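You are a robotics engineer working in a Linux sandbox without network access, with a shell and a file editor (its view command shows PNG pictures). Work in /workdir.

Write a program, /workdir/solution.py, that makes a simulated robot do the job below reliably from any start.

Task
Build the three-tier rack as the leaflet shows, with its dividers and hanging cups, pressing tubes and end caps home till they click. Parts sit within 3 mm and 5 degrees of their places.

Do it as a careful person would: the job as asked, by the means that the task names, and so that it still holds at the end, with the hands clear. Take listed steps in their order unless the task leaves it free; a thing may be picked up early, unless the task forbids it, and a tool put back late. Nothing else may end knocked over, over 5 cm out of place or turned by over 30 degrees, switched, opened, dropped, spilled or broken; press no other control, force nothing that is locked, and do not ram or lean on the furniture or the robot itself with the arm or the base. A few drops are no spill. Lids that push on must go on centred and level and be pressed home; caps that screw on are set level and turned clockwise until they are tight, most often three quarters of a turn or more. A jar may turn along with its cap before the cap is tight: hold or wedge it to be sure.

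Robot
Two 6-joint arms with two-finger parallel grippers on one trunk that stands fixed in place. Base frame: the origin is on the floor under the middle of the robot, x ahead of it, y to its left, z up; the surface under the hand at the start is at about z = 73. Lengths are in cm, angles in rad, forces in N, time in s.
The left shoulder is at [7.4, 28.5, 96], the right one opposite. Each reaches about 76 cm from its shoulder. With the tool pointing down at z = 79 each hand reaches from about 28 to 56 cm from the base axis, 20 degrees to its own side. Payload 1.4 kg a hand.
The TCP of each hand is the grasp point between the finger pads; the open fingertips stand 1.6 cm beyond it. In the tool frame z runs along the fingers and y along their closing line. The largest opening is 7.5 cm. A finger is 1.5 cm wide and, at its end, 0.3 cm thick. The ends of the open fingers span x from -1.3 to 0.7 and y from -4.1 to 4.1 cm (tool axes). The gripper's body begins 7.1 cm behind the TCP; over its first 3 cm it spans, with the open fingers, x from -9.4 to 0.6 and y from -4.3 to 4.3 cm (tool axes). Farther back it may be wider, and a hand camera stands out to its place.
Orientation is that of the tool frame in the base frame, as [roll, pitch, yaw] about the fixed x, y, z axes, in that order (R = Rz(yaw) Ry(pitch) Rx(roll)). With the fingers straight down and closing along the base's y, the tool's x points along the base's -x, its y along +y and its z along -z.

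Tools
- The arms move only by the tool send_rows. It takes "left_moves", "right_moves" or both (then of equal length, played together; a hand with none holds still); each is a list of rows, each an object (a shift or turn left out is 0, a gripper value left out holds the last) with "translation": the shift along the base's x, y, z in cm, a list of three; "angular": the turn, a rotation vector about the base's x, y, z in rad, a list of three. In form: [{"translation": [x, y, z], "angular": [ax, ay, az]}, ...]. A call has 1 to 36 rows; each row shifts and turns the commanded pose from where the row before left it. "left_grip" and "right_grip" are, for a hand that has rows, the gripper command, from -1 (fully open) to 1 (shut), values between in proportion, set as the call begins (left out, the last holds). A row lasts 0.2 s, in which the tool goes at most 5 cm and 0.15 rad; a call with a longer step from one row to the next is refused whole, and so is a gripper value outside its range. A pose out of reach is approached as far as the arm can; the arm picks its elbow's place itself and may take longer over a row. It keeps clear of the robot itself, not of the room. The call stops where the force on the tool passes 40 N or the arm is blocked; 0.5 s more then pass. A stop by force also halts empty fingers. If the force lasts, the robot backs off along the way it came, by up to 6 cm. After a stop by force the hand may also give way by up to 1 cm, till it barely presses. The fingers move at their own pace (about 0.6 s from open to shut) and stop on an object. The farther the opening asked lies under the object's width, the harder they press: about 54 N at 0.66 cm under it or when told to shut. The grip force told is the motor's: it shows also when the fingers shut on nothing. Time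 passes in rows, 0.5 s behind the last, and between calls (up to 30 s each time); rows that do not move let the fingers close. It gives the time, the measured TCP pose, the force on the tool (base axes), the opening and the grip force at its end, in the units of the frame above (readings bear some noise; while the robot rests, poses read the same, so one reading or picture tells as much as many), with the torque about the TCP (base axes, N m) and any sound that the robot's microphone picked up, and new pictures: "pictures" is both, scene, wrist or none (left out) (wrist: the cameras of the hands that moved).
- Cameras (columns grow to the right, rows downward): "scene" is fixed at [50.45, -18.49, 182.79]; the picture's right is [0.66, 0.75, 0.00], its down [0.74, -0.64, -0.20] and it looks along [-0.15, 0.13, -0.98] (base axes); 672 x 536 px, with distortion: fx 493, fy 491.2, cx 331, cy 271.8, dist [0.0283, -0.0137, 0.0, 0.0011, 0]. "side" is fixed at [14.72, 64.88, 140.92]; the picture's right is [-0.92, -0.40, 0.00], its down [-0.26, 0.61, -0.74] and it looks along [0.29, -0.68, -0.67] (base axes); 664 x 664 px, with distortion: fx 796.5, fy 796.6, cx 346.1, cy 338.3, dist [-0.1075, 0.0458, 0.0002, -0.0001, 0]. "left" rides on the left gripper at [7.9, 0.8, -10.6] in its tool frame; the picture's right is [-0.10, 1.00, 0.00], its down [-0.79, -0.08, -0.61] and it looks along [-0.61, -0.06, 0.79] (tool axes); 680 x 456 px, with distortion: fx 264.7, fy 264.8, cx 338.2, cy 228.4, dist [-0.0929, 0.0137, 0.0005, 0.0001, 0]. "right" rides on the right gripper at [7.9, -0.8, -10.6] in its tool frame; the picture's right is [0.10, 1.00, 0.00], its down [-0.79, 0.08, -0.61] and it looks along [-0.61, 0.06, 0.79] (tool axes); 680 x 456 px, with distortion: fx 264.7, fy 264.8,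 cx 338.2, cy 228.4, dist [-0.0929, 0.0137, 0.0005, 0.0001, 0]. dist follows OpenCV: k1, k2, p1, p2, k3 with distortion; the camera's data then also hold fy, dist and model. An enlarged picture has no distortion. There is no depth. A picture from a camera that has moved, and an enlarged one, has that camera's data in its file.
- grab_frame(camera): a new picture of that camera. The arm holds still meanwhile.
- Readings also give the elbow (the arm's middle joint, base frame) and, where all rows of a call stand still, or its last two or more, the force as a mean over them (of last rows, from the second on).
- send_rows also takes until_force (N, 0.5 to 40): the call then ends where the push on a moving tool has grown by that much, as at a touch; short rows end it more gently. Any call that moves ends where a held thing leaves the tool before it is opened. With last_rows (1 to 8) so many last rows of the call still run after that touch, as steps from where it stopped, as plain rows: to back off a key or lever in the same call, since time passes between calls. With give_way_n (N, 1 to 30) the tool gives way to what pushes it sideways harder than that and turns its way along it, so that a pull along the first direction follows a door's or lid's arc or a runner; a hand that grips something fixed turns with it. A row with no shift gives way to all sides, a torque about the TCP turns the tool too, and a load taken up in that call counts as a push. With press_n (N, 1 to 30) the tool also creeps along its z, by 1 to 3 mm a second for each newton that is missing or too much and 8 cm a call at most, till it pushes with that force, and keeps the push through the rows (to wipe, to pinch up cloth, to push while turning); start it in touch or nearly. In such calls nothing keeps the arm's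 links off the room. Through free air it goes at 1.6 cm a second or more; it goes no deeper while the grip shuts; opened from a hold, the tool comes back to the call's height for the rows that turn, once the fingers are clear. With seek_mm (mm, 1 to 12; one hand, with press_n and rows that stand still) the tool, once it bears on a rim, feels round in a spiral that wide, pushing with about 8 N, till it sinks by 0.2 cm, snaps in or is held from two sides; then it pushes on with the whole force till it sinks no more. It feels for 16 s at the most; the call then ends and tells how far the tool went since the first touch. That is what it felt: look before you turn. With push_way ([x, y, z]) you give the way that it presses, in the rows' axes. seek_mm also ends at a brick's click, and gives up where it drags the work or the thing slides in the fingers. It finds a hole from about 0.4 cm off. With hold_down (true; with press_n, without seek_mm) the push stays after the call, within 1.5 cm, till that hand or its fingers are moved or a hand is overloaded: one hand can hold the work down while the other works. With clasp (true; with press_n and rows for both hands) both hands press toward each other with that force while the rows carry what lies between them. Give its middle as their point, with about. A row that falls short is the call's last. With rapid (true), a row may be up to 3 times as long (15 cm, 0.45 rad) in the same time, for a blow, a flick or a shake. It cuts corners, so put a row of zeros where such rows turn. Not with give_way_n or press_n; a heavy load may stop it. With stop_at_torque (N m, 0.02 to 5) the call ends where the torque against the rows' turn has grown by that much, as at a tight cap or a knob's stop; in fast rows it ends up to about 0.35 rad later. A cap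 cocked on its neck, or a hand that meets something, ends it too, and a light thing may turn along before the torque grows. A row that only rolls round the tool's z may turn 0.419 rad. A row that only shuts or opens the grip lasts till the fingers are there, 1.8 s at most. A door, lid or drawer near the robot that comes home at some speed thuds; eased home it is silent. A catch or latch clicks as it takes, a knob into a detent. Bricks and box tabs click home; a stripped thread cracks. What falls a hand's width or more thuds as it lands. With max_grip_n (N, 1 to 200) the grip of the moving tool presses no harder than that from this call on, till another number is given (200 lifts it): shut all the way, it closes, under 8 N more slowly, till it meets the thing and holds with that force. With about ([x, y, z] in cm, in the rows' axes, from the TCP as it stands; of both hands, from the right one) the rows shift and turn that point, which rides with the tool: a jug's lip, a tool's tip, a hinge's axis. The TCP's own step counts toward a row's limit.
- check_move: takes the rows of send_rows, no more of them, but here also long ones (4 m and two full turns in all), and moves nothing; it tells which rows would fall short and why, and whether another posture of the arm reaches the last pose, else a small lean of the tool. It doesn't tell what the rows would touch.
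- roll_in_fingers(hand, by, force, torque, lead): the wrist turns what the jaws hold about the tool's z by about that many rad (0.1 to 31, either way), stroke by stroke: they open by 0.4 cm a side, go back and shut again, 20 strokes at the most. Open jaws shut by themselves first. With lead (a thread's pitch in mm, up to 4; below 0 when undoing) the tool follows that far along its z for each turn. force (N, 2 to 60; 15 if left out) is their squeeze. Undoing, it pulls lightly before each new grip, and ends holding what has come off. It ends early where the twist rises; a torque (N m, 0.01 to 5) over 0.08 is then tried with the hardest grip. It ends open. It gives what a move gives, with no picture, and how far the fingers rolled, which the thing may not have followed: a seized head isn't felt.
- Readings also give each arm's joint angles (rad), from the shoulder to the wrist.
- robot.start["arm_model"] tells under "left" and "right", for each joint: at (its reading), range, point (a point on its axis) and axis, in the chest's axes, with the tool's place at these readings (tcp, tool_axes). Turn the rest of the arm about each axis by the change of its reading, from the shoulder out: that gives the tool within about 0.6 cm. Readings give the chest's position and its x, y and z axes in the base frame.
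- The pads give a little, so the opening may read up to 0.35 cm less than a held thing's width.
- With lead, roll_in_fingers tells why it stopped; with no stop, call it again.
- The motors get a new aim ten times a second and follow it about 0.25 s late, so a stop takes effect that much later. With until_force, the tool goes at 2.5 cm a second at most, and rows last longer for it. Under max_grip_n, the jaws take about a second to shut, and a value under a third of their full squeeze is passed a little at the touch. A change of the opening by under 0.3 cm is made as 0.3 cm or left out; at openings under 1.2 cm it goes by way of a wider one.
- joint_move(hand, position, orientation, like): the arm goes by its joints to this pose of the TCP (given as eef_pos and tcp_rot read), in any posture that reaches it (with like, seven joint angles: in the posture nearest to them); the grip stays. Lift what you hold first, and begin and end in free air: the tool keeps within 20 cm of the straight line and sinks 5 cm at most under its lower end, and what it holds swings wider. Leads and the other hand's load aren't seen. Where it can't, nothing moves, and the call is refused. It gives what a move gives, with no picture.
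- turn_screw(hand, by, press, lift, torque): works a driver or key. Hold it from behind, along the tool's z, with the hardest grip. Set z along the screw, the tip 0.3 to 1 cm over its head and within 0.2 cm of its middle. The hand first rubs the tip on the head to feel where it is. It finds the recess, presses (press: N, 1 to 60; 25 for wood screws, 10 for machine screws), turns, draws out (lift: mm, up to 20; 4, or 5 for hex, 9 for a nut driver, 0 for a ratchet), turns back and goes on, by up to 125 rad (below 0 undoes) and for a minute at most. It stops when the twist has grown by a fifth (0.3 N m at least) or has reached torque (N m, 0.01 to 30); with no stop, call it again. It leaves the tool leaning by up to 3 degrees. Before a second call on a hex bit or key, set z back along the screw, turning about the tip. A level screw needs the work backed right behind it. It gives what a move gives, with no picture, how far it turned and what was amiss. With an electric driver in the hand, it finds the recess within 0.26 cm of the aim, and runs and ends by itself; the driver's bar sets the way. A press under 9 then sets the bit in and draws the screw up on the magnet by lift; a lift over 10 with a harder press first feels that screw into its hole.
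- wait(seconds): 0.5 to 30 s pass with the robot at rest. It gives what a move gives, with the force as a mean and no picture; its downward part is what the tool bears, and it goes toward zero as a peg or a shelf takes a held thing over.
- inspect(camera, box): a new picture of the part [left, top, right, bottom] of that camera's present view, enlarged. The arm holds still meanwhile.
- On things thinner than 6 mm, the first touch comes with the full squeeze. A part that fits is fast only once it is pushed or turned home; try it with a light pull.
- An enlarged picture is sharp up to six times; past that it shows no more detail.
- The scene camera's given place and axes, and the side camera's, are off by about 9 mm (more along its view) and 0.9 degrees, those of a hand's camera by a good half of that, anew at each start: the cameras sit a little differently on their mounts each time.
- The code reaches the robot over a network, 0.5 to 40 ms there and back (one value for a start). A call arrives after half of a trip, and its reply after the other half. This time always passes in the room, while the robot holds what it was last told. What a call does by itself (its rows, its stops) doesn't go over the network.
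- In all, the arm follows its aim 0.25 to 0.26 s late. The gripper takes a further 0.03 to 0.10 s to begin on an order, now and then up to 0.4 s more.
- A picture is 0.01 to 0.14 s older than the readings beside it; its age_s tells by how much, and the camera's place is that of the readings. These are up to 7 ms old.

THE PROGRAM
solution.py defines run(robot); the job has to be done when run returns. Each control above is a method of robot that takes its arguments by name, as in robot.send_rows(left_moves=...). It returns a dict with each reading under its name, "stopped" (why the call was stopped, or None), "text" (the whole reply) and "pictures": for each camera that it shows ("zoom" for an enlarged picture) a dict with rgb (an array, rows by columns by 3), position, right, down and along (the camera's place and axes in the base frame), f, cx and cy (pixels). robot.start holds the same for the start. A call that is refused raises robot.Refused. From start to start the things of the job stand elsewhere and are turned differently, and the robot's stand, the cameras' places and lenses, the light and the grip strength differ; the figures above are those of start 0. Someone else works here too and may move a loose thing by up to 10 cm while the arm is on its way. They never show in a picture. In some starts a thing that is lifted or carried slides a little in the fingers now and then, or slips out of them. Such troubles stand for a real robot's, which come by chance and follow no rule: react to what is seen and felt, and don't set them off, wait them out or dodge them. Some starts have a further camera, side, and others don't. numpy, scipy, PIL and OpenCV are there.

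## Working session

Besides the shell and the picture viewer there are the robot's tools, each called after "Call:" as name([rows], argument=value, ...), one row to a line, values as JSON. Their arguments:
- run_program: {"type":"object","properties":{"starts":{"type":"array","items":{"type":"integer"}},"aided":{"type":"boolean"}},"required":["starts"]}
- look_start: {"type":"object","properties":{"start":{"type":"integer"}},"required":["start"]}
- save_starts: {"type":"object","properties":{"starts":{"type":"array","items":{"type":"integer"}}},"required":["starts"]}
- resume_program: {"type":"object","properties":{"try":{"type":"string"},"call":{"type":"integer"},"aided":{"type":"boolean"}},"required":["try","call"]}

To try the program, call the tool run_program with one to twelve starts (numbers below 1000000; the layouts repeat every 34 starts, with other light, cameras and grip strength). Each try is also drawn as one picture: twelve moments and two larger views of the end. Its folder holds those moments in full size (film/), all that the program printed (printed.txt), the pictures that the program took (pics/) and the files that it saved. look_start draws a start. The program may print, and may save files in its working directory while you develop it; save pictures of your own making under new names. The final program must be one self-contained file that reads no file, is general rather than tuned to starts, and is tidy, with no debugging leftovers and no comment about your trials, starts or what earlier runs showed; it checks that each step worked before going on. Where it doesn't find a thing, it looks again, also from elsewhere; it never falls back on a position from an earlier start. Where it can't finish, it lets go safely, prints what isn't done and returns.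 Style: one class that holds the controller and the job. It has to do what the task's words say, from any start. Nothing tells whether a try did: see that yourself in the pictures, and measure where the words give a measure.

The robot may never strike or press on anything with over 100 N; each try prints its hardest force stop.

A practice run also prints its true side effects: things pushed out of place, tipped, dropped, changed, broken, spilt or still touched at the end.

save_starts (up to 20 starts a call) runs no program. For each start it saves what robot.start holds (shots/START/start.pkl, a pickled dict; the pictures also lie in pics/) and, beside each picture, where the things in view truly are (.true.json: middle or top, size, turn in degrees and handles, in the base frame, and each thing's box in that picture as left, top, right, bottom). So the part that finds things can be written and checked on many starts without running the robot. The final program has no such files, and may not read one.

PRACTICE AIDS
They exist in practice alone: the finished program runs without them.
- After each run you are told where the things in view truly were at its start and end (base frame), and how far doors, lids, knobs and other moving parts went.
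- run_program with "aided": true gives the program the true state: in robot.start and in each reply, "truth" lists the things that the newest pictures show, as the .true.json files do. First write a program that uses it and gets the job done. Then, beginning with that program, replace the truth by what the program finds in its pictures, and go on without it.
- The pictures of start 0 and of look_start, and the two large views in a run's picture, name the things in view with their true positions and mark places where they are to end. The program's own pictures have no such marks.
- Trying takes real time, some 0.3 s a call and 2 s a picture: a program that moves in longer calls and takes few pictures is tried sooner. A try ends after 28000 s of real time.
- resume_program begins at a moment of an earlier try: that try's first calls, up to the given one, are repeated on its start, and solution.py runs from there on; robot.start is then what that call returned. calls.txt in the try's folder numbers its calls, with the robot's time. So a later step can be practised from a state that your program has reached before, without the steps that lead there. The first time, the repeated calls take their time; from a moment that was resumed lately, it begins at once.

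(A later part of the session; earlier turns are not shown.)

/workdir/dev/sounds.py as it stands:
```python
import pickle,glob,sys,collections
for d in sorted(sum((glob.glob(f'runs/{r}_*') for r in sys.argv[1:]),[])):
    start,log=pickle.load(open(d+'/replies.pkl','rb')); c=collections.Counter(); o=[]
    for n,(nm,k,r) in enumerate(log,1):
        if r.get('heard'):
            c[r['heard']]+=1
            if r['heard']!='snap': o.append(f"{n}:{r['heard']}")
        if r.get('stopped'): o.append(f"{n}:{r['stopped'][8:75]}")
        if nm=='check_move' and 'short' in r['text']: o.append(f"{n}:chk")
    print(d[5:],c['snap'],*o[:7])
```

Call:
run_program(starts=[212,213,214,215,216,217,218,219,220,221,222,223])

```text
start 212: the program ran to its end; ended at 648 s after 789 calls; force stops 1, the hardest at 43 N; side effects: none; picture: runs/032_start212/film.png
truly, at the start (base frame, cm): cream rack tray middle [44.9, 4.9, 75.4], turned -90.0 degrees; green rack tray middle [30.1, 36.4, 75.4], turned 76.0 degrees; pink rack tray middle [30.3, -29.3, 75.4], turned 85.0 degrees; yellow tray divider middle [45.4, 40.8, 76.2], turned -90.0 degrees; yellow tray divider middle [45.4, 36.2, 76.2], turned -90.0 degrees; yellow tray divider middle [45.4, 31.6, 76.2], turned -90.0 degrees; yellow tray divider middle [45.4, 27.0, 76.2], turned -90.0 degrees; purple hanging cup middle [31.9, 13.8, 76.0], turned 75.0 degrees; purple hanging cup middle [25.3, -2.3, 76.0], turned -15.0 degrees; long white tube middle [55.9, 40.8, 80.2], turned -90.0 degrees; long white tube middle [55.9, 36.2, 80.2], turned -90.0 degrees; long white tube middle [55.9, 31.6, 80.2], turned -90.0 degrees; long white tube middle [55.9, 27.0, 80.2], turned -90.0 degrees; short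 blue tube middle [55.9, -17.2, 79.0], turned -90.0 degrees; short blue tube middle [55.9, -21.8, 79.0], turned -90.0 degrees; short blue tube middle [55.9, -26.4, 79.0], turned -90.0 degrees
truly, at the end (base frame, cm): cream rack tray middle [33.5, 0.0, 75.4], turned -90.0 degrees; green rack tray middle [30.1, 36.4, 75.4], turned 76.0 degrees; pink rack tray middle [36.2, -26.0, 75.4], turned 107.0 degrees; yellow tray divider middle [45.4, 40.9, 76.2], turned -90.0 degrees; yellow tray divider middle [45.4, 36.3, 76.2], turned -90.0 degrees; yellow tray divider middle [33.5, -2.8, 76.0], turned -90.0 degrees; yellow tray divider middle [33.5, 2.7, 76.0], turned -90.0 degrees; purple hanging cup middle [31.3, 13.8, 76.0], turned 64.0 degrees; purple hanging cup middle [29.5, -32.3, 76.0], turned 98.0 degrees; long white tube middle [55.1, 37.8, 80.3], turned -101.0 degrees; long white tube middle [29.4, -8.9, 82.1], turned 180.0 degrees; long white tube middle [37.4, -9.0, 82.1], turned 120.0 degrees; long white tube middle [56.8, 24.0, 80.3], turned -78.0 degrees; short blue tube middle [55.9, -17.2, 79.0], turned -90.0 degrees; short blue tube middle [55.9, -21.8, 79.0], turned -90.0 degrees; short blue tube middle [55.9, -26.4, 79.0], turned -90.0 degrees
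Stopped, as the white tube is not where it was. Not in place: green tray, pink tray, cup, cup, divider, divider, blue tube, blue tube, blue tube, blue tube, white tube, white tube, cap, cap, cap, cap.

start 213: the program ran to its end; ended at 1142 s after 832 calls; force stops 0; side effects: none; picture: runs/032_start213/film.png
truly, at the start (base frame, cm): cream rack tray middle [51.1, -5.7, 75.4], turned 60.0 degrees; green rack tray middle [31.7, 27.3, 75.4], turned -90.0 degrees; pink rack tray middle [31.7, -30.7, 75.4], turned -90.0 degrees; yellow tray divider middle [45.7, 34.2, 76.2], turned -90.0 degrees; yellow tray divider middle [45.7, 29.6, 76.2], turned -90.0 degrees; yellow tray divider middle [45.7, 25.0, 76.2], turned -90.0 degrees; yellow tray divider middle [45.7, 20.4, 76.2], turned -90.0 degrees; purple hanging cup middle [44.4, 13.2, 76.0], turned 161.0 degrees; purple hanging cup middle [35.9, -1.2, 76.0], turned 25.0 degrees; long white tube middle [56.2, 34.2, 80.2], turned -90.0 degrees; long white tube middle [56.2, 29.6, 80.2], turned -90.0 degrees; long white tube middle [56.2, 25.0, 80.2], turned -90.0 degrees; long white tube middle [56.2, 20.4, 80.2], turned -90.0 degrees; short blue tube middle [56.2, -23.8, 79.0], turned -90.0 degrees; short blue tube middle [56.2, -28.4, 79.0], turned -90.0 degrees; short blue tube middle [56.2, -33.0, 79.0], turned -90.0 degrees
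truly, at the end (base frame, cm): cream rack tray middle [33.6, -0.2, 75.4], turned 92.0 degrees; green rack tray middle [33.6, -0.2, 89.0], turned -88.0 degrees; pink rack tray middle [33.7, -0.2, 100.1], turned 92.0 degrees; yellow tray divider middle [33.7, -0.2, 100.7], turned -88.0 degrees; yellow tray divider middle [33.6, -0.2, 89.6], turned -88.0 degrees; yellow tray divider middle [33.7, -2.9, 76.0], turned -88.0 degrees; yellow tray divider middle [33.6, 2.5, 76.0], turned -88.0 degrees; purple hanging cup middle [26.7, 3.6, 99.7], turned -88.0 degrees; purple hanging cup middle [26.9, -4.4, 99.7], turned -88.0 degrees; long white tube middle [29.4, 8.7, 82.1], turned -178.0 degrees; long white tube middle [37.4, 8.9, 82.1], turned 121.0 degrees; long white tube middle [29.9, -9.2, 82.1], turned 137.0 degrees; long white tube middle [37.9, -9.0, 82.1], turned 137.0 degrees; short blue tube middle [37.4, 8.9, 94.4], turned 62.0 degrees; short blue tube middle [29.4, 8.7, 94.4], turned 1.0 degrees; short blue tube middle [37.9, -9.0, 94.4], turned -13.0 degrees

start 214: the program ran to its end; ended at 1097 s after 835 calls; force stops 0; side effects: none; picture: runs/032_start214/film.png
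truly, at the start (base frame, cm): cream rack tray middle [51.9, 12.2, 75.4], turned 97.0 degrees; green rack tray middle [32.4, 37.5, 75.4], turned -90.0 degrees; pink rack tray middle [31.3, -26.4, 75.4], turned 80.0 degrees; yellow tray divider middle [46.4, 44.3, 76.2], turned -90.0 degrees; yellow tray divider middle [46.4, 39.7, 76.2], turned -90.0 degrees; yellow tray divider middle [46.4, 35.1, 76.2], turned -90.0 degrees; yellow tray divider middle [46.3, 30.5, 76.2], turned -90.0 degrees; purple hanging cup middle [30.1, 19.3, 76.0], turned 159.0 degrees; purple hanging cup middle [29.3, 10.0, 76.0], turned 123.0 degrees; long white tube middle [56.9, 44.2, 80.2], turned -90.0 degrees; long white tube middle [56.9, 39.6, 80.2], turned -90.0 degrees; long white tube middle [56.9, 35.0, 80.2], turned -90.0 degrees; long white tube middle [56.8, 30.4, 80.2], turned -90.0 degrees; short blue tube middle [56.5, -13.8, 79.0], turned -90.0 degrees; short blue tube middle [56.5, -18.4, 79.0], turned -90.0 degrees; short blue tube middle [56.4, -23.0, 79.0], turned -90.0 degrees
truly, at the end (base frame, cm): cream rack tray middle [33.8, -0.1, 75.4], turned 92.0 degrees; green rack tray middle [33.8, -0.1, 89.0], turned -88.0 degrees; pink rack tray middle [33.8, -0.1, 100.1], turned 92.0 degrees; yellow tray divider middle [33.8, -0.1, 100.7], turned -88.0 degrees; yellow tray divider middle [33.7, -0.1, 89.6], turned -88.0 degrees; yellow tray divider middle [33.6, 2.6, 76.0], turned -88.0 degrees; yellow tray divider middle [33.8, -2.8, 76.0], turned -88.0 degrees; purple hanging cup middle [27.0, -4.4, 99.7], turned -88.0 degrees; purple hanging cup middle [26.8, 3.7, 99.7], turned -88.0 degrees; long white tube middle [29.5, 8.7, 82.1], turned 167.0 degrees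; long white tube middle [37.4, 9.0, 82.1], turned 108.0 degrees; long white tube middle [30.1, -9.2, 82.1], turned 107.0 degrees; long white tube middle [38.1, -8.9, 82.1], turned 107.0 degrees; short blue tube middle [37.5, 9.0, 94.4], turned 1.0 degrees; short blue tube middle [29.5, 8.7, 94.4], turned 1.0 degrees; short blue tube middle [38.1, -8.9, 94.4], turned -29.0 degrees

start 215: the program ran to its end; ended at 1250 s after 1140 calls; force stops 0; side effects: none; picture: runs/032_start215/film.png
truly, at the start (base frame, cm): cream rack tray middle [46.3, -1.5, 75.4], turned 78.0 degrees; green rack tray middle [26.5, 28.0, 75.4], turned -90.0 degrees; pink rack tray middle [26.8, -33.6, 75.4], turned -87.0 degrees; yellow tray divider middle [40.5, 34.9, 76.2], turned -90.0 degrees; yellow tray divider middle [40.5, 30.3, 76.2], turned -90.0 degrees; yellow tray divider middle [40.5, 25.7, 76.2], turned -90.0 degrees; yellow tray divider middle [40.5, 21.1, 76.2], turned -90.0 degrees; purple hanging cup middle [33.9, -8.7, 76.0], turned -109.0 degrees; purple hanging cup middle [45.2, -17.2, 76.0], turned 3.0 degrees; long white tube middle [51.0, 34.9, 80.2], turned -90.0 degrees; long white tube middle [51.0, 30.3, 80.2], turned -90.0 degrees; long white tube middle [51.0, 25.7, 80.2], turned -90.0 degrees; long white tube middle [51.0, 21.1, 80.2], turned -90.0 degrees; short blue tube middle [51.0, -23.1, 79.0], turned -90.0 degrees; short blue tube middle [51.0, -27.7, 79.0], turned -90.0 degrees; short blue tube middle [51.0, -32.3, 79.0], turned -90.0 degrees
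truly, at the end (base frame, cm): cream rack tray middle [33.5, -0.7, 75.4], turned 91.0 degrees; green rack tray middle [33.5, -0.7, 89.0], turned 91.0 degrees; pink rack tray middle [33.5, -0.8, 100.1], turned 91.0 degrees; yellow tray divider middle [33.5, -0.8, 100.7], turned -89.0 degrees; yellow tray divider middle [33.5, -0.7, 89.6], turned -89.0 degrees; yellow tray divider middle [33.4, 2.0, 76.0], turned -89.0 degrees; yellow tray divider middle [33.5, -3.4, 76.0], turned -89.0 degrees; purple hanging cup middle [26.5, 3.1, 99.7], turned -89.0 degrees; purple hanging cup middle [26.7, -5.0, 99.7], turned -89.0 degrees; long white tube middle [29.4, 8.2, 82.1], turned 135.0 degrees; long white tube middle [37.4, 8.3, 82.1], turned -180.0 degrees; long white tube middle [29.6, -9.7, 82.1], turned -119.0 degrees; long white tube middle [37.6, -9.6, 82.1], turned -59.0 degrees; short blue tube middle [37.3, 8.3, 94.4], turned 31.0 degrees; short blue tube middle [29.3, 8.2, 94.4], turned 16.0 degrees; short blue tube middle [37.6, -9.6, 94.4], turned -14.0 degrees

start 216: the program ran to its end; ended at 1117 s after 789 calls; force stops 1, the hardest at 40 N; side effects: none; picture: runs/032_start216/film.png
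truly, at the start (base frame, cm): cream rack tray middle [43.5, 2.6, 75.4], turned 141.0 degrees; green rack tray middle [26.5, 28.0, 75.4], turned -90.0 degrees; pink rack tray middle [26.3, -25.6, 75.4], turned 79.0 degrees; yellow tray divider middle [40.5, 34.9, 76.2], turned -90.0 degrees; yellow tray divider middle [40.5, 30.3, 76.2], turned -90.0 degrees; yellow tray divider middle [40.5, 25.7, 76.2], turned -90.0 degrees; yellow tray divider middle [40.5, 21.1, 76.2], turned -90.0 degrees; purple hanging cup middle [23.3, 10.9, 76.0], turned 109.0 degrees; purple hanging cup middle [27.0, -1.9, 76.0], turned 75.0 degrees; long white tube middle [51.0, 34.9, 80.2], turned -90.0 degrees; long white tube middle [51.0, 30.3, 80.2], turned -90.0 degrees; long white tube middle [51.0, 25.7, 80.2], turned -90.0 degrees; long white tube middle [51.0, 21.1, 80.2], turned -90.0 degrees; short blue tube middle [51.0, -23.1, 79.0], turned -90.0 degrees; short blue tube middle [51.0, -27.7, 79.0], turned -90.0 degrees; short blue tube middle [51.0, -32.3, 79.0], turned -90.0 degrees
truly, at the end (base frame, cm): cream rack tray middle [33.6, -0.4, 75.4], turned 90.0 degrees; green rack tray middle [33.6, -0.5, 89.0], turned 90.0 degrees; pink rack tray middle [33.6, -0.5, 100.1], turned 91.0 degrees; yellow tray divider middle [33.6, -0.5, 100.7], turned -90.0 degrees; yellow tray divider middle [33.7, -0.4, 89.6], turned -90.0 degrees; yellow tray divider middle [33.6, 2.2, 76.0], turned -90.0 degrees; yellow tray divider middle [33.6, -3.2, 76.0], turned -90.0 degrees; purple hanging cup middle [52.0, -13.0, 76.1], turned 154.0 degrees; purple hanging cup middle [26.7, -4.5, 99.7], turned -89.0 degrees; long white tube middle [29.5, 8.5, 82.1], turned 150.0 degrees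; long white tube middle [37.5, 8.5, 82.1], turned 90.0 degrees; long white tube middle [29.7, -9.4, 82.1], turned -120.0 degrees; long white tube middle [37.7, -9.4, 82.1], turned -60.0 degrees; short blue tube middle [37.5, 8.5, 94.4], turned 30.0 degrees; short blue tube middle [29.5, 8.4, 94.4], turned 15.0 degrees; short blue tube middle [37.7, -9.4, 94.4], turned -15.0 degrees
Stopped, as no grasp takes the cup to its place. Not in place: cup.

start 217: the program ran to its end; ended at 1040 s after 744 calls; force stops 0; side effects: none; picture: runs/032_start217/film.png
truly, at the start (base frame, cm): cream rack tray middle [36.5, -5.2, 75.4], turned -4.0 degrees; green rack tray middle [31.8, 23.9, 75.4], turned -91.0 degrees; pink rack tray middle [29.7, -39.7, 75.4], turned 108.0 degrees; yellow tray divider middle [45.9, 30.7, 76.2], turned -91.0 degrees; yellow tray divider middle [45.9, 26.1, 76.2], turned -91.0 degrees; yellow tray divider middle [45.8, 21.5, 76.2], turned -91.0 degrees; yellow tray divider middle [45.8, 16.9, 76.2], turned -91.0 degrees; purple hanging cup middle [42.8, 9.5, 76.0], turned 144.0 degrees; purple hanging cup middle [32.1, -15.6, 76.0], turned 1.0 degrees; long white tube middle [56.4, 30.5, 80.2], turned -91.0 degrees; long white tube middle [56.4, 25.9, 80.2], turned -91.0 degrees; long white tube middle [56.3, 21.3, 80.2], turned -91.0 degrees; long white tube middle [56.3, 16.7, 80.2], turned -91.0 degrees; short blue tube middle [55.8, -27.5, 79.0], turned -91.0 degrees; short blue tube middle [55.7, -32.1, 79.0], turned -91.0 degrees; short blue tube middle [55.7, -36.7, 79.0], turned -91.0 degrees
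truly, at the end (base frame, cm): cream rack tray middle [34.3, 0.2, 75.4], turned 91.0 degrees; green rack tray middle [34.2, 0.2, 89.0], turned -88.0 degrees; pink rack tray middle [34.2, 0.2, 100.1], turned 92.0 degrees; yellow tray divider middle [34.3, 0.2, 100.7], turned -89.0 degrees; yellow tray divider middle [34.3, 0.3, 89.6], turned -88.0 degrees; yellow tray divider middle [34.3, -2.5, 76.0], turned -89.0 degrees; yellow tray divider middle [34.2, 2.9, 76.0], turned -89.0 degrees; purple hanging cup middle [27.5, -4.0, 99.7], turned -88.0 degrees; purple hanging cup middle [27.2, 4.1, 99.7], turned -88.0 degrees; long white tube middle [30.0, 9.1, 82.1], turned -179.0 degrees; long white tube middle [38.0, 9.3, 82.1], turned 121.0 degrees; long white tube middle [30.5, -8.8, 82.1], turned 137.0 degrees; long white tube middle [38.5, -8.6, 82.1], turned 136.0 degrees; short blue tube middle [38.0, 9.3, 94.4], turned 16.0 degrees; short blue tube middle [30.0, 9.0, 94.4], turned 16.0 degrees; short blue tube middle [38.5, -8.6, 94.4], turned -13.0 degrees

start 218: the program ran to its end; ended at 1060 s after 777 calls; force stops 0; side effects: none; picture: runs/032_start218/film.png
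truly, at the start (base frame, cm): cream rack tray middle [54.3, -15.4, 75.4], turned 81.0 degrees; green rack tray middle [32.0, 22.9, 75.4], turned 98.0 degrees; pink rack tray middle [33.4, -39.5, 75.4], turned -90.0 degrees; yellow tray divider middle [47.1, 25.5, 76.2], turned -90.0 degrees; yellow tray divider middle [47.1, 20.9, 76.2], turned -90.0 degrees; yellow tray divider middle [47.1, 16.3, 76.2], turned -90.0 degrees; yellow tray divider middle [47.2, 11.7, 76.2], turned -90.0 degrees; purple hanging cup middle [37.5, -4.8, 76.0], turned -151.0 degrees; purple hanging cup middle [40.2, -15.9, 76.0], turned 50.0 degrees; long white tube middle [57.6, 25.5, 80.2], turned -90.0 degrees; long white tube middle [57.6, 20.9, 80.2], turned -90.0 degrees; long white tube middle [57.6, 16.3, 80.2], turned -90.0 degrees; long white tube middle [57.7, 11.7, 80.2], turned -90.0 degrees; short blue tube middle [57.9, -32.5, 79.0], turned -90.0 degrees; short blue tube middle [57.9, -37.1, 79.0], turned -90.0 degrees; short blue tube middle [57.9, -41.7, 79.0], turned -90.0 degrees
truly, at the end (base frame, cm): cream rack tray middle [34.4, -1.6, 75.4], turned 89.0 degrees; green rack tray middle [34.3, -1.6, 89.0], turned 89.0 degrees; pink rack tray middle [34.3, -1.6, 100.1], turned -90.0 degrees; yellow tray divider middle [34.3, -1.6, 100.7], turned -90.0 degrees; yellow tray divider middle [34.4, -1.6, 89.6], turned -91.0 degrees; yellow tray divider middle [34.3, -4.3, 76.0], turned -91.0 degrees; yellow tray divider middle [34.4, 1.1, 76.0], turned -91.0 degrees; purple hanging cup middle [27.4, 2.5, 99.7], turned -90.0 degrees; purple hanging cup middle [27.4, -5.5, 99.7], turned -90.0 degrees; long white tube middle [30.4, 7.4, 82.1], turned 179.0 degrees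; long white tube middle [38.4, 7.4, 82.1], turned 135.0 degrees; long white tube middle [30.3, -10.5, 82.1], turned 150.0 degrees; long white tube middle [38.3, -10.5, 82.1], turned 164.0 degrees; short blue tube middle [38.4, 7.3, 94.4], turned 14.0 degrees; short blue tube middle [30.4, 7.4, 94.4], turned 14.0 degrees; short blue tube middle [38.2, -10.6, 94.4], turned -15.0 degrees

start 219: the program ran to its end; ended at 1033 s after 750 calls; force stops 0; side effects: none; picture: runs/032_start219/film.png
truly, at the start (base frame, cm): cream rack tray middle [40.0, -6.0, 75.4], turned -90.0 degrees; green rack tray middle [26.5, 23.0, 75.4], turned -90.0 degrees; pink rack tray middle [26.5, -35.0, 75.4], turned -90.0 degrees; yellow tray divider middle [40.5, 29.9, 76.2], turned -90.0 degrees; yellow tray divider middle [40.5, 25.3, 76.2], turned -90.0 degrees; yellow tray divider middle [40.5, 20.7, 76.2], turned -90.0 degrees; yellow tray divider middle [40.5, 16.1, 76.2], turned -90.0 degrees; purple hanging cup middle [49.5, 6.5, 76.0], turned -106.0 degrees; purple hanging cup middle [29.8, -6.6, 76.0], turned 134.0 degrees; long white tube middle [51.0, 29.9, 80.2], turned -90.0 degrees; long white tube middle [51.0, 25.3, 80.2], turned -90.0 degrees; long white tube middle [51.0, 20.7, 80.2], turned -90.0 degrees; long white tube middle [51.0, 16.1, 80.2], turned -90.0 degrees; short blue tube middle [51.0, -28.1, 79.0], turned -90.0 degrees; short blue tube middle [51.0, -32.7, 79.0], turned -90.0 degrees; short blue tube middle [51.0, -37.3, 79.0], turned -90.0 degrees
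truly, at the end (base frame, cm): cream rack tray middle [33.5, -0.9, 75.4], turned -91.0 degrees; green rack tray middle [33.5, -0.9, 89.0], turned -91.0 degrees; pink rack tray middle [33.5, -0.9, 100.1], turned 89.0 degrees; yellow tray divider middle [33.5, -0.9, 100.7], turned -91.0 degrees; yellow tray divider middle [33.6, -0.9, 89.6], turned -91.0 degrees; yellow tray divider middle [33.6, 1.8, 76.0], turned -91.0 degrees; yellow tray divider middle [33.5, -3.5, 76.0], turned -91.0 degrees; purple hanging cup middle [26.6, 3.1, 99.7], turned -91.0 degrees; purple hanging cup middle [26.5, -4.7, 99.7], turned -91.0 degrees; long white tube middle [29.7, 8.2, 82.1], turned 134.0 degrees; long white tube middle [37.7, 8.0, 82.1], turned -121.0 degrees; long white tube middle [29.4, -9.7, 82.1], turned -122.0 degrees; long white tube middle [37.4, -9.9, 82.1], turned -61.0 degrees; short blue tube middle [37.7, 8.0, 94.4], turned 29.0 degrees; short blue tube middle [29.7, 8.1, 94.4], turned 14.0 degrees; short blue tube middle [37.4, -9.9, 94.4], turned -15.0 degrees

start 220: the program ran to its end; ended at 1172 s after 847 calls; force stops 0; side effects: none; picture: runs/032_start220/film.png
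truly, at the start (base frame, cm): cream rack tray middle [54.0, 10.1, 75.4], turned 176.0 degrees; green rack tray middle [37.7, 29.0, 75.4], turned -90.0 degrees; pink rack tray middle [38.1, -29.0, 75.4], turned -90.0 degrees; yellow tray divider middle [51.6, 36.0, 76.2], turned -90.0 degrees; yellow tray divider middle [51.6, 31.4, 76.2], turned -90.0 degrees; yellow tray divider middle [51.7, 26.8, 76.2], turned -90.0 degrees; yellow tray divider middle [51.7, 22.2, 76.2], turned -90.0 degrees; purple hanging cup middle [37.2, 8.5, 76.0], turned 56.0 degrees; purple hanging cup middle [38.3, -9.6, 76.0], turned 5.0 degrees; long white tube middle [62.1, 36.1, 80.2], turned -90.0 degrees; long white tube middle [62.1, 31.5, 80.2], turned -90.0 degrees; long white tube middle [62.2, 26.9, 80.2], turned -90.0 degrees; long white tube middle [62.2, 22.3, 80.2], turned -90.0 degrees; short blue tube middle [62.5, -21.9, 79.0], turned -90.0 degrees; short blue tube middle [62.5, -26.5, 79.0], turned -90.0 degrees; short blue tube middle [62.6, -31.1, 79.0], turned -90.0 degrees
truly, at the end (base frame, cm): cream rack tray middle [37.2, -0.6, 75.4], turned 90.0 degrees; green rack tray middle [37.2, -0.6, 89.0], turned -90.0 degrees; pink rack tray middle [37.2, -0.6, 100.1], turned -90.0 degrees; yellow tray divider middle [37.2, -0.6, 100.7], turned -90.0 degrees; yellow tray divider middle [37.2, -0.6, 89.6], turned -90.0 degrees; yellow tray divider middle [37.2, 2.1, 76.0], turned -90.0 degrees; yellow tray divider middle [37.2, -3.3, 76.0], turned -90.0 degrees; purple hanging cup middle [30.3, -4.6, 99.7], turned -90.0 degrees; purple hanging cup middle [30.3, 3.3, 99.7], turned -90.0 degrees; long white tube middle [33.2, 8.3, 82.1], turned 165.0 degrees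; long white tube middle [41.2, 8.4, 82.1], turned 120.0 degrees; long white tube middle [33.2, -9.6, 82.1], turned 135.0 degrees; long white tube middle [41.2, -9.5, 82.1], turned 150.0 degrees; short blue tube middle [41.1, 8.3, 94.4], turned -45.0 degrees; short blue tube middle [33.1, 8.3, 94.4], turned -31.0 degrees; short blue tube middle [41.2, -9.6, 94.4], turned -60.0 degrees

start 221: the program ran to its end; ended at 1034 s after 742 calls; force stops 0; side effects: none; picture: runs/032_start221/film.png
truly, at the start (base frame, cm): cream rack tray middle [40.7, -13.5, 75.4], turned -176.0 degrees; green rack tray middle [24.1, 22.6, 75.4], turned 101.0 degrees; pink rack tray middle [28.9, -40.7, 75.4], turned -92.0 degrees; yellow tray divider middle [40.5, 24.9, 76.2], turned -90.0 degrees; yellow tray divider middle [40.5, 20.3, 76.2], turned -90.0 degrees; yellow tray divider middle [40.5, 15.7, 76.2], turned -90.0 degrees; yellow tray divider middle [40.5, 11.1, 76.2], turned -90.0 degrees; purple hanging cup middle [19.2, -15.8, 76.0], turned -6.0 degrees; purple hanging cup middle [25.6, -25.0, 76.0], turned 135.0 degrees; long white tube middle [51.0, 24.9, 80.2], turned -90.0 degrees; long white tube middle [51.0, 20.3, 80.2], turned -90.0 degrees; long white tube middle [51.0, 15.7, 80.2], turned -90.0 degrees; long white tube middle [51.0, 11.1, 80.2], turned -90.0 degrees; short blue tube middle [51.0, -33.1, 79.0], turned -90.0 degrees; short blue tube middle [51.0, -37.7, 79.0], turned -90.0 degrees; short blue tube middle [51.0, -42.3, 79.0], turned -90.0 degrees
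truly, at the end (base frame, cm): cream rack tray middle [34.6, -5.0, 75.4], turned 90.0 degrees; green rack tray middle [34.6, -5.0, 89.0], turned 90.0 degrees; pink rack tray middle [34.6, -5.0, 100.1], turned -90.0 degrees; yellow tray divider middle [34.5, -5.0, 100.7], turned -90.0 degrees; yellow tray divider middle [34.6, -5.0, 89.6], turned -90.0 degrees; yellow tray divider middle [34.6, -7.7, 76.0], turned -90.0 degrees; yellow tray divider middle [34.6, -2.3, 76.0], turned -90.0 degrees; purple hanging cup middle [27.7, -1.0, 99.7], turned -90.0 degrees; purple hanging cup middle [27.7, -9.1, 99.7], turned -90.0 degrees; long white tube middle [30.6, 4.0, 82.1], turned 180.0 degrees; long white tube middle [38.6, 4.0, 82.1], turned -120.0 degrees; long white tube middle [30.6, -13.9, 82.1], turned -89.0 degrees; long white tube middle [38.6, -13.9, 82.1], turned 150.0 degrees; short blue tube middle [38.6, 4.0, 94.4], turned 15.0 degrees; short blue tube middle [30.6, 4.0, 94.4], turned 31.0 degrees; short blue tube middle [38.6, -13.9, 94.4], turned 30.0 degrees

start 222: the program ran to its end; ended at 1039 s after 744 calls; force stops 0; side effects: none; picture: runs/032_start222/film.png
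truly, at the start (base frame, cm): cream rack tray middle [52.7, -1.1, 75.4], turned 109.0 degrees; green rack tray middle [30.5, 25.6, 75.4], turned -105.0 degrees; pink rack tray middle [32.8, -27.3, 75.4], turned 102.0 degrees; yellow tray divider middle [47.0, 35.6, 76.2], turned -91.0 degrees; yellow tray divider middle [46.9, 31.0, 76.2], turned -91.0 degrees; yellow tray divider middle [46.8, 26.4, 76.2], turned -91.0 degrees; yellow tray divider middle [46.7, 21.8, 76.2], turned -91.0 degrees; purple hanging cup middle [27.3, 6.9, 76.0], turned -151.0 degrees; purple hanging cup middle [28.9, -10.9, 76.0], turned 78.0 degrees; long white tube middle [57.5, 35.4, 80.2], turned -91.0 degrees; long white tube middle [57.4, 30.8, 80.2], turned -91.0 degrees; long white tube middle [57.3, 26.2, 80.2], turned -91.0 degrees; long white tube middle [57.2, 21.6, 80.2], turned -91.0 degrees; short blue tube middle [56.3, -22.6, 79.0], turned -91.0 degrees; short blue tube middle [56.2, -27.2, 79.0], turned -91.0 degrees; short blue tube middle [56.1, -31.8, 79.0], turned -91.0 degrees
truly, at the end (base frame, cm): cream rack tray middle [33.0, -1.4, 75.4], turned 89.0 degrees; green rack tray middle [33.0, -1.5, 89.0], turned -91.0 degrees; pink rack tray middle [33.0, -1.5, 100.1], turned 89.0 degrees; yellow tray divider middle [33.1, -1.5, 100.7], turned -91.0 degrees; yellow tray divider middle [33.0, -1.4, 89.6], turned -91.0 degrees; yellow tray divider middle [33.1, 1.2, 76.0], turned -91.0 degrees; yellow tray divider middle [33.0, -4.2, 76.0], turned -91.0 degrees; purple hanging cup middle [26.2, 2.8, 99.7], turned -91.0 degrees; purple hanging cup middle [26.0, -5.3, 99.7], turned -91.0 degrees; long white tube middle [29.2, 7.6, 82.1], turned 149.0 degrees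; long white tube middle [37.2, 7.4, 82.1], turned 104.0 degrees; long white tube middle [28.8, -10.3, 82.1], turned 119.0 degrees; long white tube middle [36.8, -10.5, 82.1], turned 119.0 degrees; short blue tube middle [37.2, 7.4, 94.4], turned 58.0 degrees; short blue tube middle [29.2, 7.6, 94.4], turned -2.0 degrees; short blue tube middle [36.8, -10.5, 94.4], turned -31.0 degrees

start 223: the program ran to its end; ended at 983 s after 709 calls; force stops 0; side effects: none; picture: runs/032_start223/film.png
truly, at the start (base frame, cm): cream rack tray middle [47.7, -2.1, 75.4], turned -57.0 degrees; green rack tray middle [31.5, 33.0, 75.4], turned -90.0 degrees; pink rack tray middle [31.0, -31.7, 75.4], turned 103.0 degrees; yellow tray divider middle [45.5, 39.9, 76.2], turned -90.0 degrees; yellow tray divider middle [45.5, 35.3, 76.2], turned -90.0 degrees; yellow tray divider middle [45.5, 30.7, 76.2], turned -90.0 degrees; yellow tray divider middle [45.5, 26.1, 76.2], turned -90.0 degrees; purple hanging cup middle [43.0, 19.1, 76.0], turned -86.0 degrees; purple hanging cup middle [24.5, -4.4, 76.0], turned -7.0 degrees; long white tube middle [56.0, 39.9, 80.2], turned -90.0 degrees; long white tube middle [56.0, 35.3, 80.2], turned -90.0 degrees; long white tube middle [56.0, 30.7, 80.2], turned -90.0 degrees; long white tube middle [56.0, 26.1, 80.2], turned -90.0 degrees; short blue tube middle [56.0, -18.1, 79.0], turned -90.0 degrees; short blue tube middle [56.0, -22.7, 79.0], turned -90.0 degrees; short blue tube middle [56.0, -27.3, 79.0], turned -90.0 degrees
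truly, at the end (base frame, cm): cream rack tray middle [32.4, -0.3, 75.4], turned -88.0 degrees; green rack tray middle [32.4, -0.3, 89.0], turned -88.0 degrees; pink rack tray middle [32.4, -0.3, 100.1], turned -88.0 degrees; yellow tray divider middle [32.4, -0.3, 100.7], turned -88.0 degrees; yellow tray divider middle [32.4, -0.2, 89.6], turned -88.0 degrees; yellow tray divider middle [32.3, 2.4, 76.0], turned -88.0 degrees; yellow tray divider middle [32.5, -3.0, 76.0], turned -88.0 degrees; purple hanging cup middle [25.6, -4.4, 99.7], turned -88.0 degrees; purple hanging cup middle [25.3, 3.5, 99.7], turned -88.0 degrees; long white tube middle [28.1, 8.5, 82.1], turned 167.0 degrees; long white tube middle [36.1, 8.8, 82.1], turned 106.0 degrees; long white tube middle [28.7, -9.3, 82.1], turned 107.0 degrees; long white tube middle [36.7, -9.1, 82.1], turned 122.0 degrees; short blue tube middle [36.1, 8.8, 94.4], turned 1.0 degrees; short blue tube middle [28.1, 8.5, 94.4], turned 1.0 degrees; short blue tube middle [36.6, -9.1, 94.4], turned -28.0 degrees
```

```bash
cd /workdir && python3 dev/sounds.py runs/032_start2* ; cat dev/tr.sh; wc -l runs/032_start212/log.txt; cut -c1-200 runs/032_start212/log.txt | grep -v "^ *$" | tail -150
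```

```text
#!/bin/bash
# tr.sh RUN : trouble lines of each start
for d in runs/$1_start*; do echo "== $d $(grep -c AGAIN $d/log.txt) again: $(grep AGAIN $d/log.txt | awk '{printf "%s@%s ", $4, $1}')"; grep -E "TROUBLE|NOROUTE|SURVEY missing \['|Trace|TEXT|seated.*False" $d/log.txt | grep -v "heard: snap" | cut -c1-${2:-130} | awk '{k=$0; sub(/^ *[0-9]+ +[0-9]+/,"",k); if(k!=p) print; p=k}' | head -${3:-9}; done
2511 runs/032_start212/log.txt
 733   592 locate white tube [58.234 11.094 74.284] 0.331 0.269 [0.479 0.448 0.587 0.6  ]
 733   592    fitW right white tube n 272 q 0.31 s 0.9 blur 19.2 [ 0.002 -1.149  0.095 -0.014  0.008 -0.   ]
 733   592   grip right 7.5 -> 7.5 0.1
 735   598   TEXT stops so far: 1, the hardest at 43 N
 737   598    fit right holder None
 738   598    fit right white tube n 248 q 0.31 s 1.2 blur 12.8 [-0.005 -0.413 -0.079  0.042 -0.    -0.002]
 738   598    fit right white tube n 258 q 0.31 s 0.8 blur 12.6 [ 0.024 -0.593  0.11  -0.033 -0.001 -0.002]
 738   598    fit right white tube n 264 q 0.23 s 4.2 blur 14.1 [-2.296 -1.658  2.337 -0.255  0.001  0.005]
 738   598    fit right white tube n 234 q 0.24 s 1.2 blur 12.2 [ 0.426  0.701 -0.426  0.081  0.001 -0.001]
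 738   598 locate white tube [61.196 14.562 74.284] 0.31 0.628 [0.791 0.886 0.762 0.648]
 738   598    fitW right white tube n 248 q 0.35 s 0.9 blur 24.3 [ 0.251 -0.811  0.15  -0.084 -0.05   0.001]
 739   598    fit right white tube n 208 q 0.56 s 1.8 blur 13.8 [ 1.836  3.366  0.737 -0.075 -0.001 -0.001]
 739   598    fit right white tube n 209 q 0.56 s 3.4 blur 14.4 [ 1.626  2.717  0.975  0.258  0.005 -0.007]
 739   598    fit right white tube n 233 q 0.53 s 3.5 blur 14.4 [ 1.931 -0.578 -1.433  0.26  -0.005  0.007]
 739   598    fit right white tube n 206 q 0.43 s 1.2 blur 13.8 [-0.768  1.373  0.767 -0.032  0.    -0.   ]
 739   598 locate white tube [44.061 51.384 74.284] 0.555 -0.392 [ 0.204  0.219  0.179 -0.002]
 740   598    fit right white tube n 268 q 0.24 s 1.8 blur 12.0 [-0.479 -0.786  0.387  0.111  0.    -0.003]
 740   598    fit right white tube n 265 q 0.38 s 2.4 blur 12.8 [-0.891  0.312 -0.032  0.039  0.003  0.005]
 740   598    fit right white tube n 249 q 0.29 s 2.6 blur 12.0 [ 0.007 -1.122  0.458  0.048 -0.002 -0.006]
 740   598    fit right white tube n 271 q 0.24 s 2.2 blur 12.7 [-0.39  -1.121 -0.231 -0.145 -0.    -0.004]
 740   598 locate white tube [61.031 10.966 74.284] 0.244 0.911 [0.326 0.343 0.686 1.151]
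 740   598    fitW right white tube n 274 q 0.22 s 2.2 blur 24.1 [-0.627 -0.811 -0.299 -0.141  0.179 -0.002]
 741   598    fit right white tube n 122 q 0.35 s 2.8 blur 15.8 [ 1.504  0.653  1.285  0.147  0.009 -0.002]
 741   598    fit right white tube n 107 q 0.34 s 2.5 blur 16.0 [ 1.495  0.744 -1.347  0.133 -0.008  0.002]
 741   598    fit right white tube n 143 q 0.45 s 1.7 blur 16.1 [ 0.361 -0.342  0.368 -0.153  0.    -0.   ]
 741   598    fit right white tube n 133 q 0.50 s 1.7 blur 16.7 [-0.481 -0.13   0.536 -0.153  0.001  0.   ]
 741   598 locate white tube [25.134 49.046 74.284] 0.504 -0.15 [0.165 0.173 0.329 0.354]
 742   598    fit right white tube n 261 q 0.21 s 4.1 blur 11.2 [-1.918  0.575 -0.981 -0.023  0.004 -0.008]
 742   598    fit right white tube n 267 q 0.37 s 5.1 blur 12.1 [-2.49  -0.726  1.175 -0.135  0.002  0.01 ]
 742   598    fit right white tube n 243 q 0.15 s 3.1 blur 11.2 [-1.568 -0.652  0.431 -0.029 -0.003  0.007]
 742   598    fit right white tube n 274 q 0.15 s 0.9 blur 12.4 [-0.119  0.47  -0.222  0.086 -0.    -0.   ]
 742   598 locate white tube [57.941  4.7   74.284] 0.375 0.438 [ 0.678  0.812  0.554 -0.298]
 742   598    fitW right white tube n 263 q 0.21 s 4.1 blur 22.4 [-1.224 -0.889 -0.863 -0.136 -0.268  0.003]
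 743   598    fit right white tube n 255 q 0.18 s 4.0 blur 11.6 [-2.405  1.039 -0.671 -0.066  0.004 -0.008]
 743   598    fit right white tube n 265 q 0.24 s 0.8 blur 12.3 [-0.109  0.11   0.022 -0.033  0.     0.001]
 743   598    fit right white tube n 268 q 0.18 s 2.5 blur 11.4 [-0.447  1.236  0.03   0.177  0.001  0.004]
 743   598    fit right white tube n 274 q 0.23 s 0.8 blur 12.4 [-0.063 -0.477  0.004 -0.034 -0.    -0.001]
 743   598 locate white tube [58.069  7.497 74.284] 0.18 0.436 [0.617 0.297 0.395 0.288]
 743   598    fitW right white tube n 244 q 0.21 s 2.0 blur 22.4 [-1.587 -0.031 -1.012 -0.009  0.043 -0.001]
 744   602   TEXT stops so far: 1, the hardest at 43 N
 744   602   grip left 7.5 -> 7.47 0.1
 746   606   TEXT stops so far: 1, the hardest at 43 N
 748   606    fit left holder n 180 q 0.76 s 1.9 blur 6.2 [-0.622  0.321  0.097  0.     0.005 -0.   ]
 748   606    fitW left holder n 181 q 0.76 s 1.1 blur 14.1 [-0.568  0.329  0.078 -0.003  0.006 -0.012]
 749   606    fit left white tube n 195 q 0.31 s 2.8 blur 2.5 [ 0.193 -0.383 -0.015 -0.001  0.001  0.001]
 749   606    fit left white tube n 195 q 0.16 s 0.5 blur 2.6 [ 0.312 -0.074 -0.053 -0.001  0.    -0.   ]
 749   606    fit left white tube n 183 q 0.06 s 0.3 blur 2.7 [ 0.262 -0.062 -0.046 -0.     0.     0.   ]
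 749   606    fit left white tube n 102 q 0.42 s 0.4 blur 2.4 [-0.021  0.039  0.01  -0.001  0.    -0.   ]
 749   606 unpack {'white tube': array([0.621, 0.45 , 0.219, 0.556])}
 749   606 PICK white tube left [55.541 25.144 83.506] z [ 0.643  0.005 -0.766] strain 0.0 cost 0.52 w 1.6 to [37.332  8.701 77.196 -0.002  0.001 -1.572]
 750   608   TEXT stops so far: 1, the hardest at 43 N
 750   608   grip left 3.6 -> 3.56 0.0
 752   610   TEXT stops so far: 1, the hardest at 43 N
 753   610    fit left holder n 198 q 0.86 s 2.2 blur 4.7 [ 0.247 -0.322 -0.163 -0.004 -0.002 -0.003]
 753   610    fit left white tube n 224 q 0.29 s 2.0 blur 3.7 [ 0.349 -0.278 -0.197  0.003 -0.     0.002]
 753   610 TROUBLE RuntimeError('the white tube is not where it was')
 755   616   TEXT stops so far: 1, the hardest at 43 N
 757   621   TEXT stops so far: 1, the hardest at 43 N
 759   621    fit scene holder None
 760   621    fit scene white tube None
 760   621    fit scene white tube None
 760   621    fit scene white tube None
 760   621    fit scene white tube None
 761   621    fit scene white tube None
 761   621    fit scene white tube None
 761   621    fit scene white tube None
 761   621    fit scene white tube None
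 762   621    fit scene white tube None
 762   621    fit scene white tube None
 762   621    fit scene white tube None
 762   621    fit scene white tube None
 763   621    fit scene white tube None
 763   621    fit scene white tube None
 763   621    fit scene white tube None
 763   621    fit scene white tube None
 764   621    fit scene white tube None
 764   621    fit scene white tube None
 764   621    fit scene white tube None
 764   621    fit scene white tube None
 765   621    fit scene white tube None
 765   621    fit scene white tube None
 765   621    fit scene white tube None
 765   621    fit scene white tube None
 765   621   grip right 7.5 -> 7.5 0.1
 767   626   TEXT stops so far: 1, the hardest at 43 N
 769   626    fit right holder n 158 q 0.85 s 2.2 blur 10.4 [-0.257 -0.464 -0.055 -0.007 -0.007  0.005]
 770   626    fit right white tube n 223 q 0.09 s 1.3 blur 4.2 [ 0.177  0.129 -0.032 -0.     0.    -0.   ]
 770   626    fit right white tube n 142 q 0.09 s 0.3 blur 3.3 [ 0.314  0.737 -0.13   0.    -0.     0.   ]
 770   626    fit right white tube n 76 q 0.14 s 0.3 blur 3.3 [ 0.295  0.775 -0.126  0.     0.     0.   ]
 770   626    fit right white tube None
 770   626 unpack {'white tube': array([ 0.217, -0.021, -0.215,  0.   ])}
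 771   626    fit right white tube n 210 q 0.28 s 1.1 blur 11.6 [-0.087 -0.792 -0.607 -0.007  0.    -0.001]
 771   626    fit right white tube n 203 q 0.22 s 3.3 blur 10.9 [-0.696  0.875  0.777 -0.239 -0.001 -0.001]
 771   626    fit right white tube n 110 q 0.41 s 1.8 blur 11.0 [ 0.198 -0.868 -0.253 -0.071 -0.001 -0.001]
 771   626    fit right white tube n 125 q 0.33 s 2.3 blur 12.0 [-0.022  0.83  -0.805 -0.025  0.001  0.001]
 771   626 locate white tube [61.576 23.359 74.271] 0.222 0.611 [0.485 0.713 0.539 0.409]
 771   626    fitW right white tube n 214 q 0.22 s 2.8 blur 24.4 [-0.161  0.491  0.483 -0.271  0.021 -0.   ]
 772   626    fit right white tube n 153 q 0.24 s 0.6 blur 9.5 [ 0.067 -0.01  -0.078 -0.032  0.     0.001]
 772   626    fit right white tube n 141 q 0.28 s 2.2 blur 8.0 [ 0.402  0.272 -0.215  0.035  0.002 -0.004]
 772   626    fit right white tube n 136 q 0.25 s 0.6 blur 9.7 [-0.212  0.484  0.201 -0.01   0.001 -0.001]
 772   626    fit right white tube n 151 q 0.26 s 2.5 blur 9.1 [-0.92  -3.27  -0.977 -0.056 -0.003  0.002]
 772   626 locate white tube [62.25  38.144 74.271] 0.265 -0.421 [-0.232 -0.188 -0.217 -0.143]
 773   626    fit right white tube n 251 q 0.43 s 0.7 blur 10.6 [-0.014 -0.363 -0.208 -0.047 -0.     0.   ]
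 773   626    fit right white tube n 264 q 0.22 s 0.5 blur 10.0 [-0.188  0.6    0.211  0.011  0.     0.   ]
 773   626    fit right white tube n 278 q 0.19 s 0.5 blur 10.1 [0.249 0.702 0.423 0.012 0.001 0.   ]
 773   626    fit right white tube n 276 q 0.44 s 1.2 blur 11.2 [-0.582  0.455 -1.04  -0.047 -0.    -0.001]
 773   626 locate white tube [60.683  3.779 74.271] 0.438 0.755 [1.155 0.671 0.699 1.193]
 773   626    fitW right white tube n 272 q 0.39 s 0.6 blur 24.3 [-0.395  0.185 -0.149  0.031  0.048  0.001]
 774   626    fit right white tube n 252 q 0.48 s 0.7 blur 10.1 [-0.289 -0.75   0.398 -0.048  0.     0.   ]
 774   626    fit right white tube n 274 q 0.43 s 1.1 blur 10.6 [-0.266  0.258 -0.087 -0.048 -0.    -0.   ]
 774   626    fit right white tube n 269 q 0.33 s 4.0 blur 9.2 [-1.676 -3.727  2.831 -0.101 -0.001  0.001]
 774   626    fit right white tube n 272 q 0.33 s 3.5 blur 9.3 [-1.366  1.603 -2.118 -0.122  0.001 -0.002]
 774   626 locate white tube [58.393 -2.523 74.271] 0.476 0.66 [0.978 0.872 0.661 0.611]
 774   626    fitW right white tube n 253 q 0.47 s 1.0 blur 22.9 [-0.242 -0.702 -0.189  0.002 -0.03   0.001]
 775   626    fit right white tube n 242 q 0.48 s 1.7 blur 8.5 [-0.663 -0.723  0.939  0.037  0.001  0.001]
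 775   626    fit right white tube n 267 q 0.32 s 1.4 blur 8.5 [-0.564 -0.911  0.448  0.033  0.     0.001]
 775   626    fit right white tube n 273 q 0.29 s 0.7 blur 8.2 [-0.096 -0.087  0.082 -0.044  0.    -0.   ]
 775   626    fit right white tube n 274 q 0.44 s 1.4 blur 8.9 [-0.244  1.252 -0.495  0.126 -0.001  0.   ]
 775   626 locate white tube [57.833 11.517 74.271] 0.322 0.195 [0.503 0.517 0.416 0.48 ]
 775   626    fitW right white tube n 264 q 0.31 s 3.6 blur 19.9 [-0.15   1.226 -0.705  0.254 -0.23   0.001]
 776   626    fit right white tube n 253 q 0.51 s 1.0 blur 9.7 [-0.363 -0.827  0.501 -0.047  0.     0.   ]
 776   626    fit right white tube n 277 q 0.47 s 0.9 blur 10.1 [-0.38   0.393 -0.667 -0.048 -0.    -0.   ]
 776   626    fit right white tube n 268 q 0.20 s 3.5 blur 8.2 [-1.497  2.804 -0.321 -0.184  0.004 -0.002]
 776   626    fit right white tube n 252 q 0.47 s 3.5 blur 8.7 [-0.325 -1.137  0.769  0.21   0.001 -0.003]
 776   626 locate white tube [58.032  7.104 74.271] 0.506 0.485 [0.843 0.812 0.554 0.78 ]
 776   626    fitW right white tube n 255 q 0.59 s 1.2 blur 21.4 [ 0.754  0.882 -1.731  0.03  -0.049  0.005]
 776   626   grip right 7.5 -> 7.5 0.0
 778   632   TEXT stops so far: 1, the hardest at 43 N
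 780   632    fit right holder n 217 q 0.85 s 1.3 blur 7.9 [-0.263 -0.55   0.167 -0.003 -0.003  0.002]
 781   632    fit right white tube n 85 q 0.22 s 1.5 blur 3.2 [ 0.231  0.029 -0.022 -0.001 -0.001 -0.001]
 781   632    fit right white tube n 205 q 0.11 s 0.7 blur 4.2 [ 0.487  0.665 -0.165 -0.    -0.    -0.001]
 781   632    fit right white tube n 223 q 0.07 s 0.3 blur 4.2 [ 0.418  0.757 -0.157  0.    -0.     0.   ]
 781   632    fit right white tube n 223 q 0.25 s 1.5 blur 4.2 [-0.767 -1.106  0.24  -0.    -0.001  0.002]
 781   632 unpack {'white tube': array([ 0.21 , -0.028, -0.055,  0.519])}
 782   632    fit right white tube n 202 q 0.64 s 1.5 blur 11.6 [ 1.161 -0.164  4.89   0.039  0.    -0.   ]
 782   632    fit right white tube n 193 q 0.67 s 1.7 blur 11.5 [ 1.312  0.596 -5.636  0.038 -0.     0.   ]
 782   632    fit right white tube n 252 q 0.22 s 5.2 blur 7.1 [ -2.328 -10.067   1.039  -0.13   -0.001   0.001]
 782   632    fit right white tube n 248 q 0.25 s 4.9 blur 7.4 [-2.122  7.832 -0.989 -0.136  0.002 -0.001]
 782   632 locate white tube [60.322 48.635 74.274] 0.668 0.949 [ 0.861  0.881 -0.12  -0.063]
 782   632    fitW right white tube n 136 q 0.70 s 1.2 blur 19.3 [ 1.181  0.485 -3.299  0.035  0.021  0.006]
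 782   632 PICK white tube left [59.385 46.474 75.077] z [ 0.27   0.584 -0.766] strain 0.0 cost 4.625 w 1.6 to [37.312  8.706 77.176  0.     0.003  1.308]
 782   632   grip left 3.6 -> 3.56 0.0
 784   638   TEXT stops so far: 1, the hardest at 43 N
 785   638    fit left white tube n 246 q 0.28 s 0.3 blur 10.1 [ 0.019  0.062 -0.045 -0.002  0.     0.   ]
 785   638    fitW left white tube n 247 q 0.27 s 0.2 blur 32.4 [ 0.035  0.061 -0.189 -0.002  0.     0.   ]
 785   638    fitW left white tube n 220 q 0.36 s 4.7 blur 30.0 [-2.16  -1.587  0.554 -0.001 -0.177 -0.006]
 785   638 TROUBLE RuntimeError('the white tube is not where it was')
 787   643   TEXT stops so far: 1, the hardest at 43 N
 789   648   TEXT stops so far: 1, the hardest at 43 N
 789   648 cpu 139.938
```

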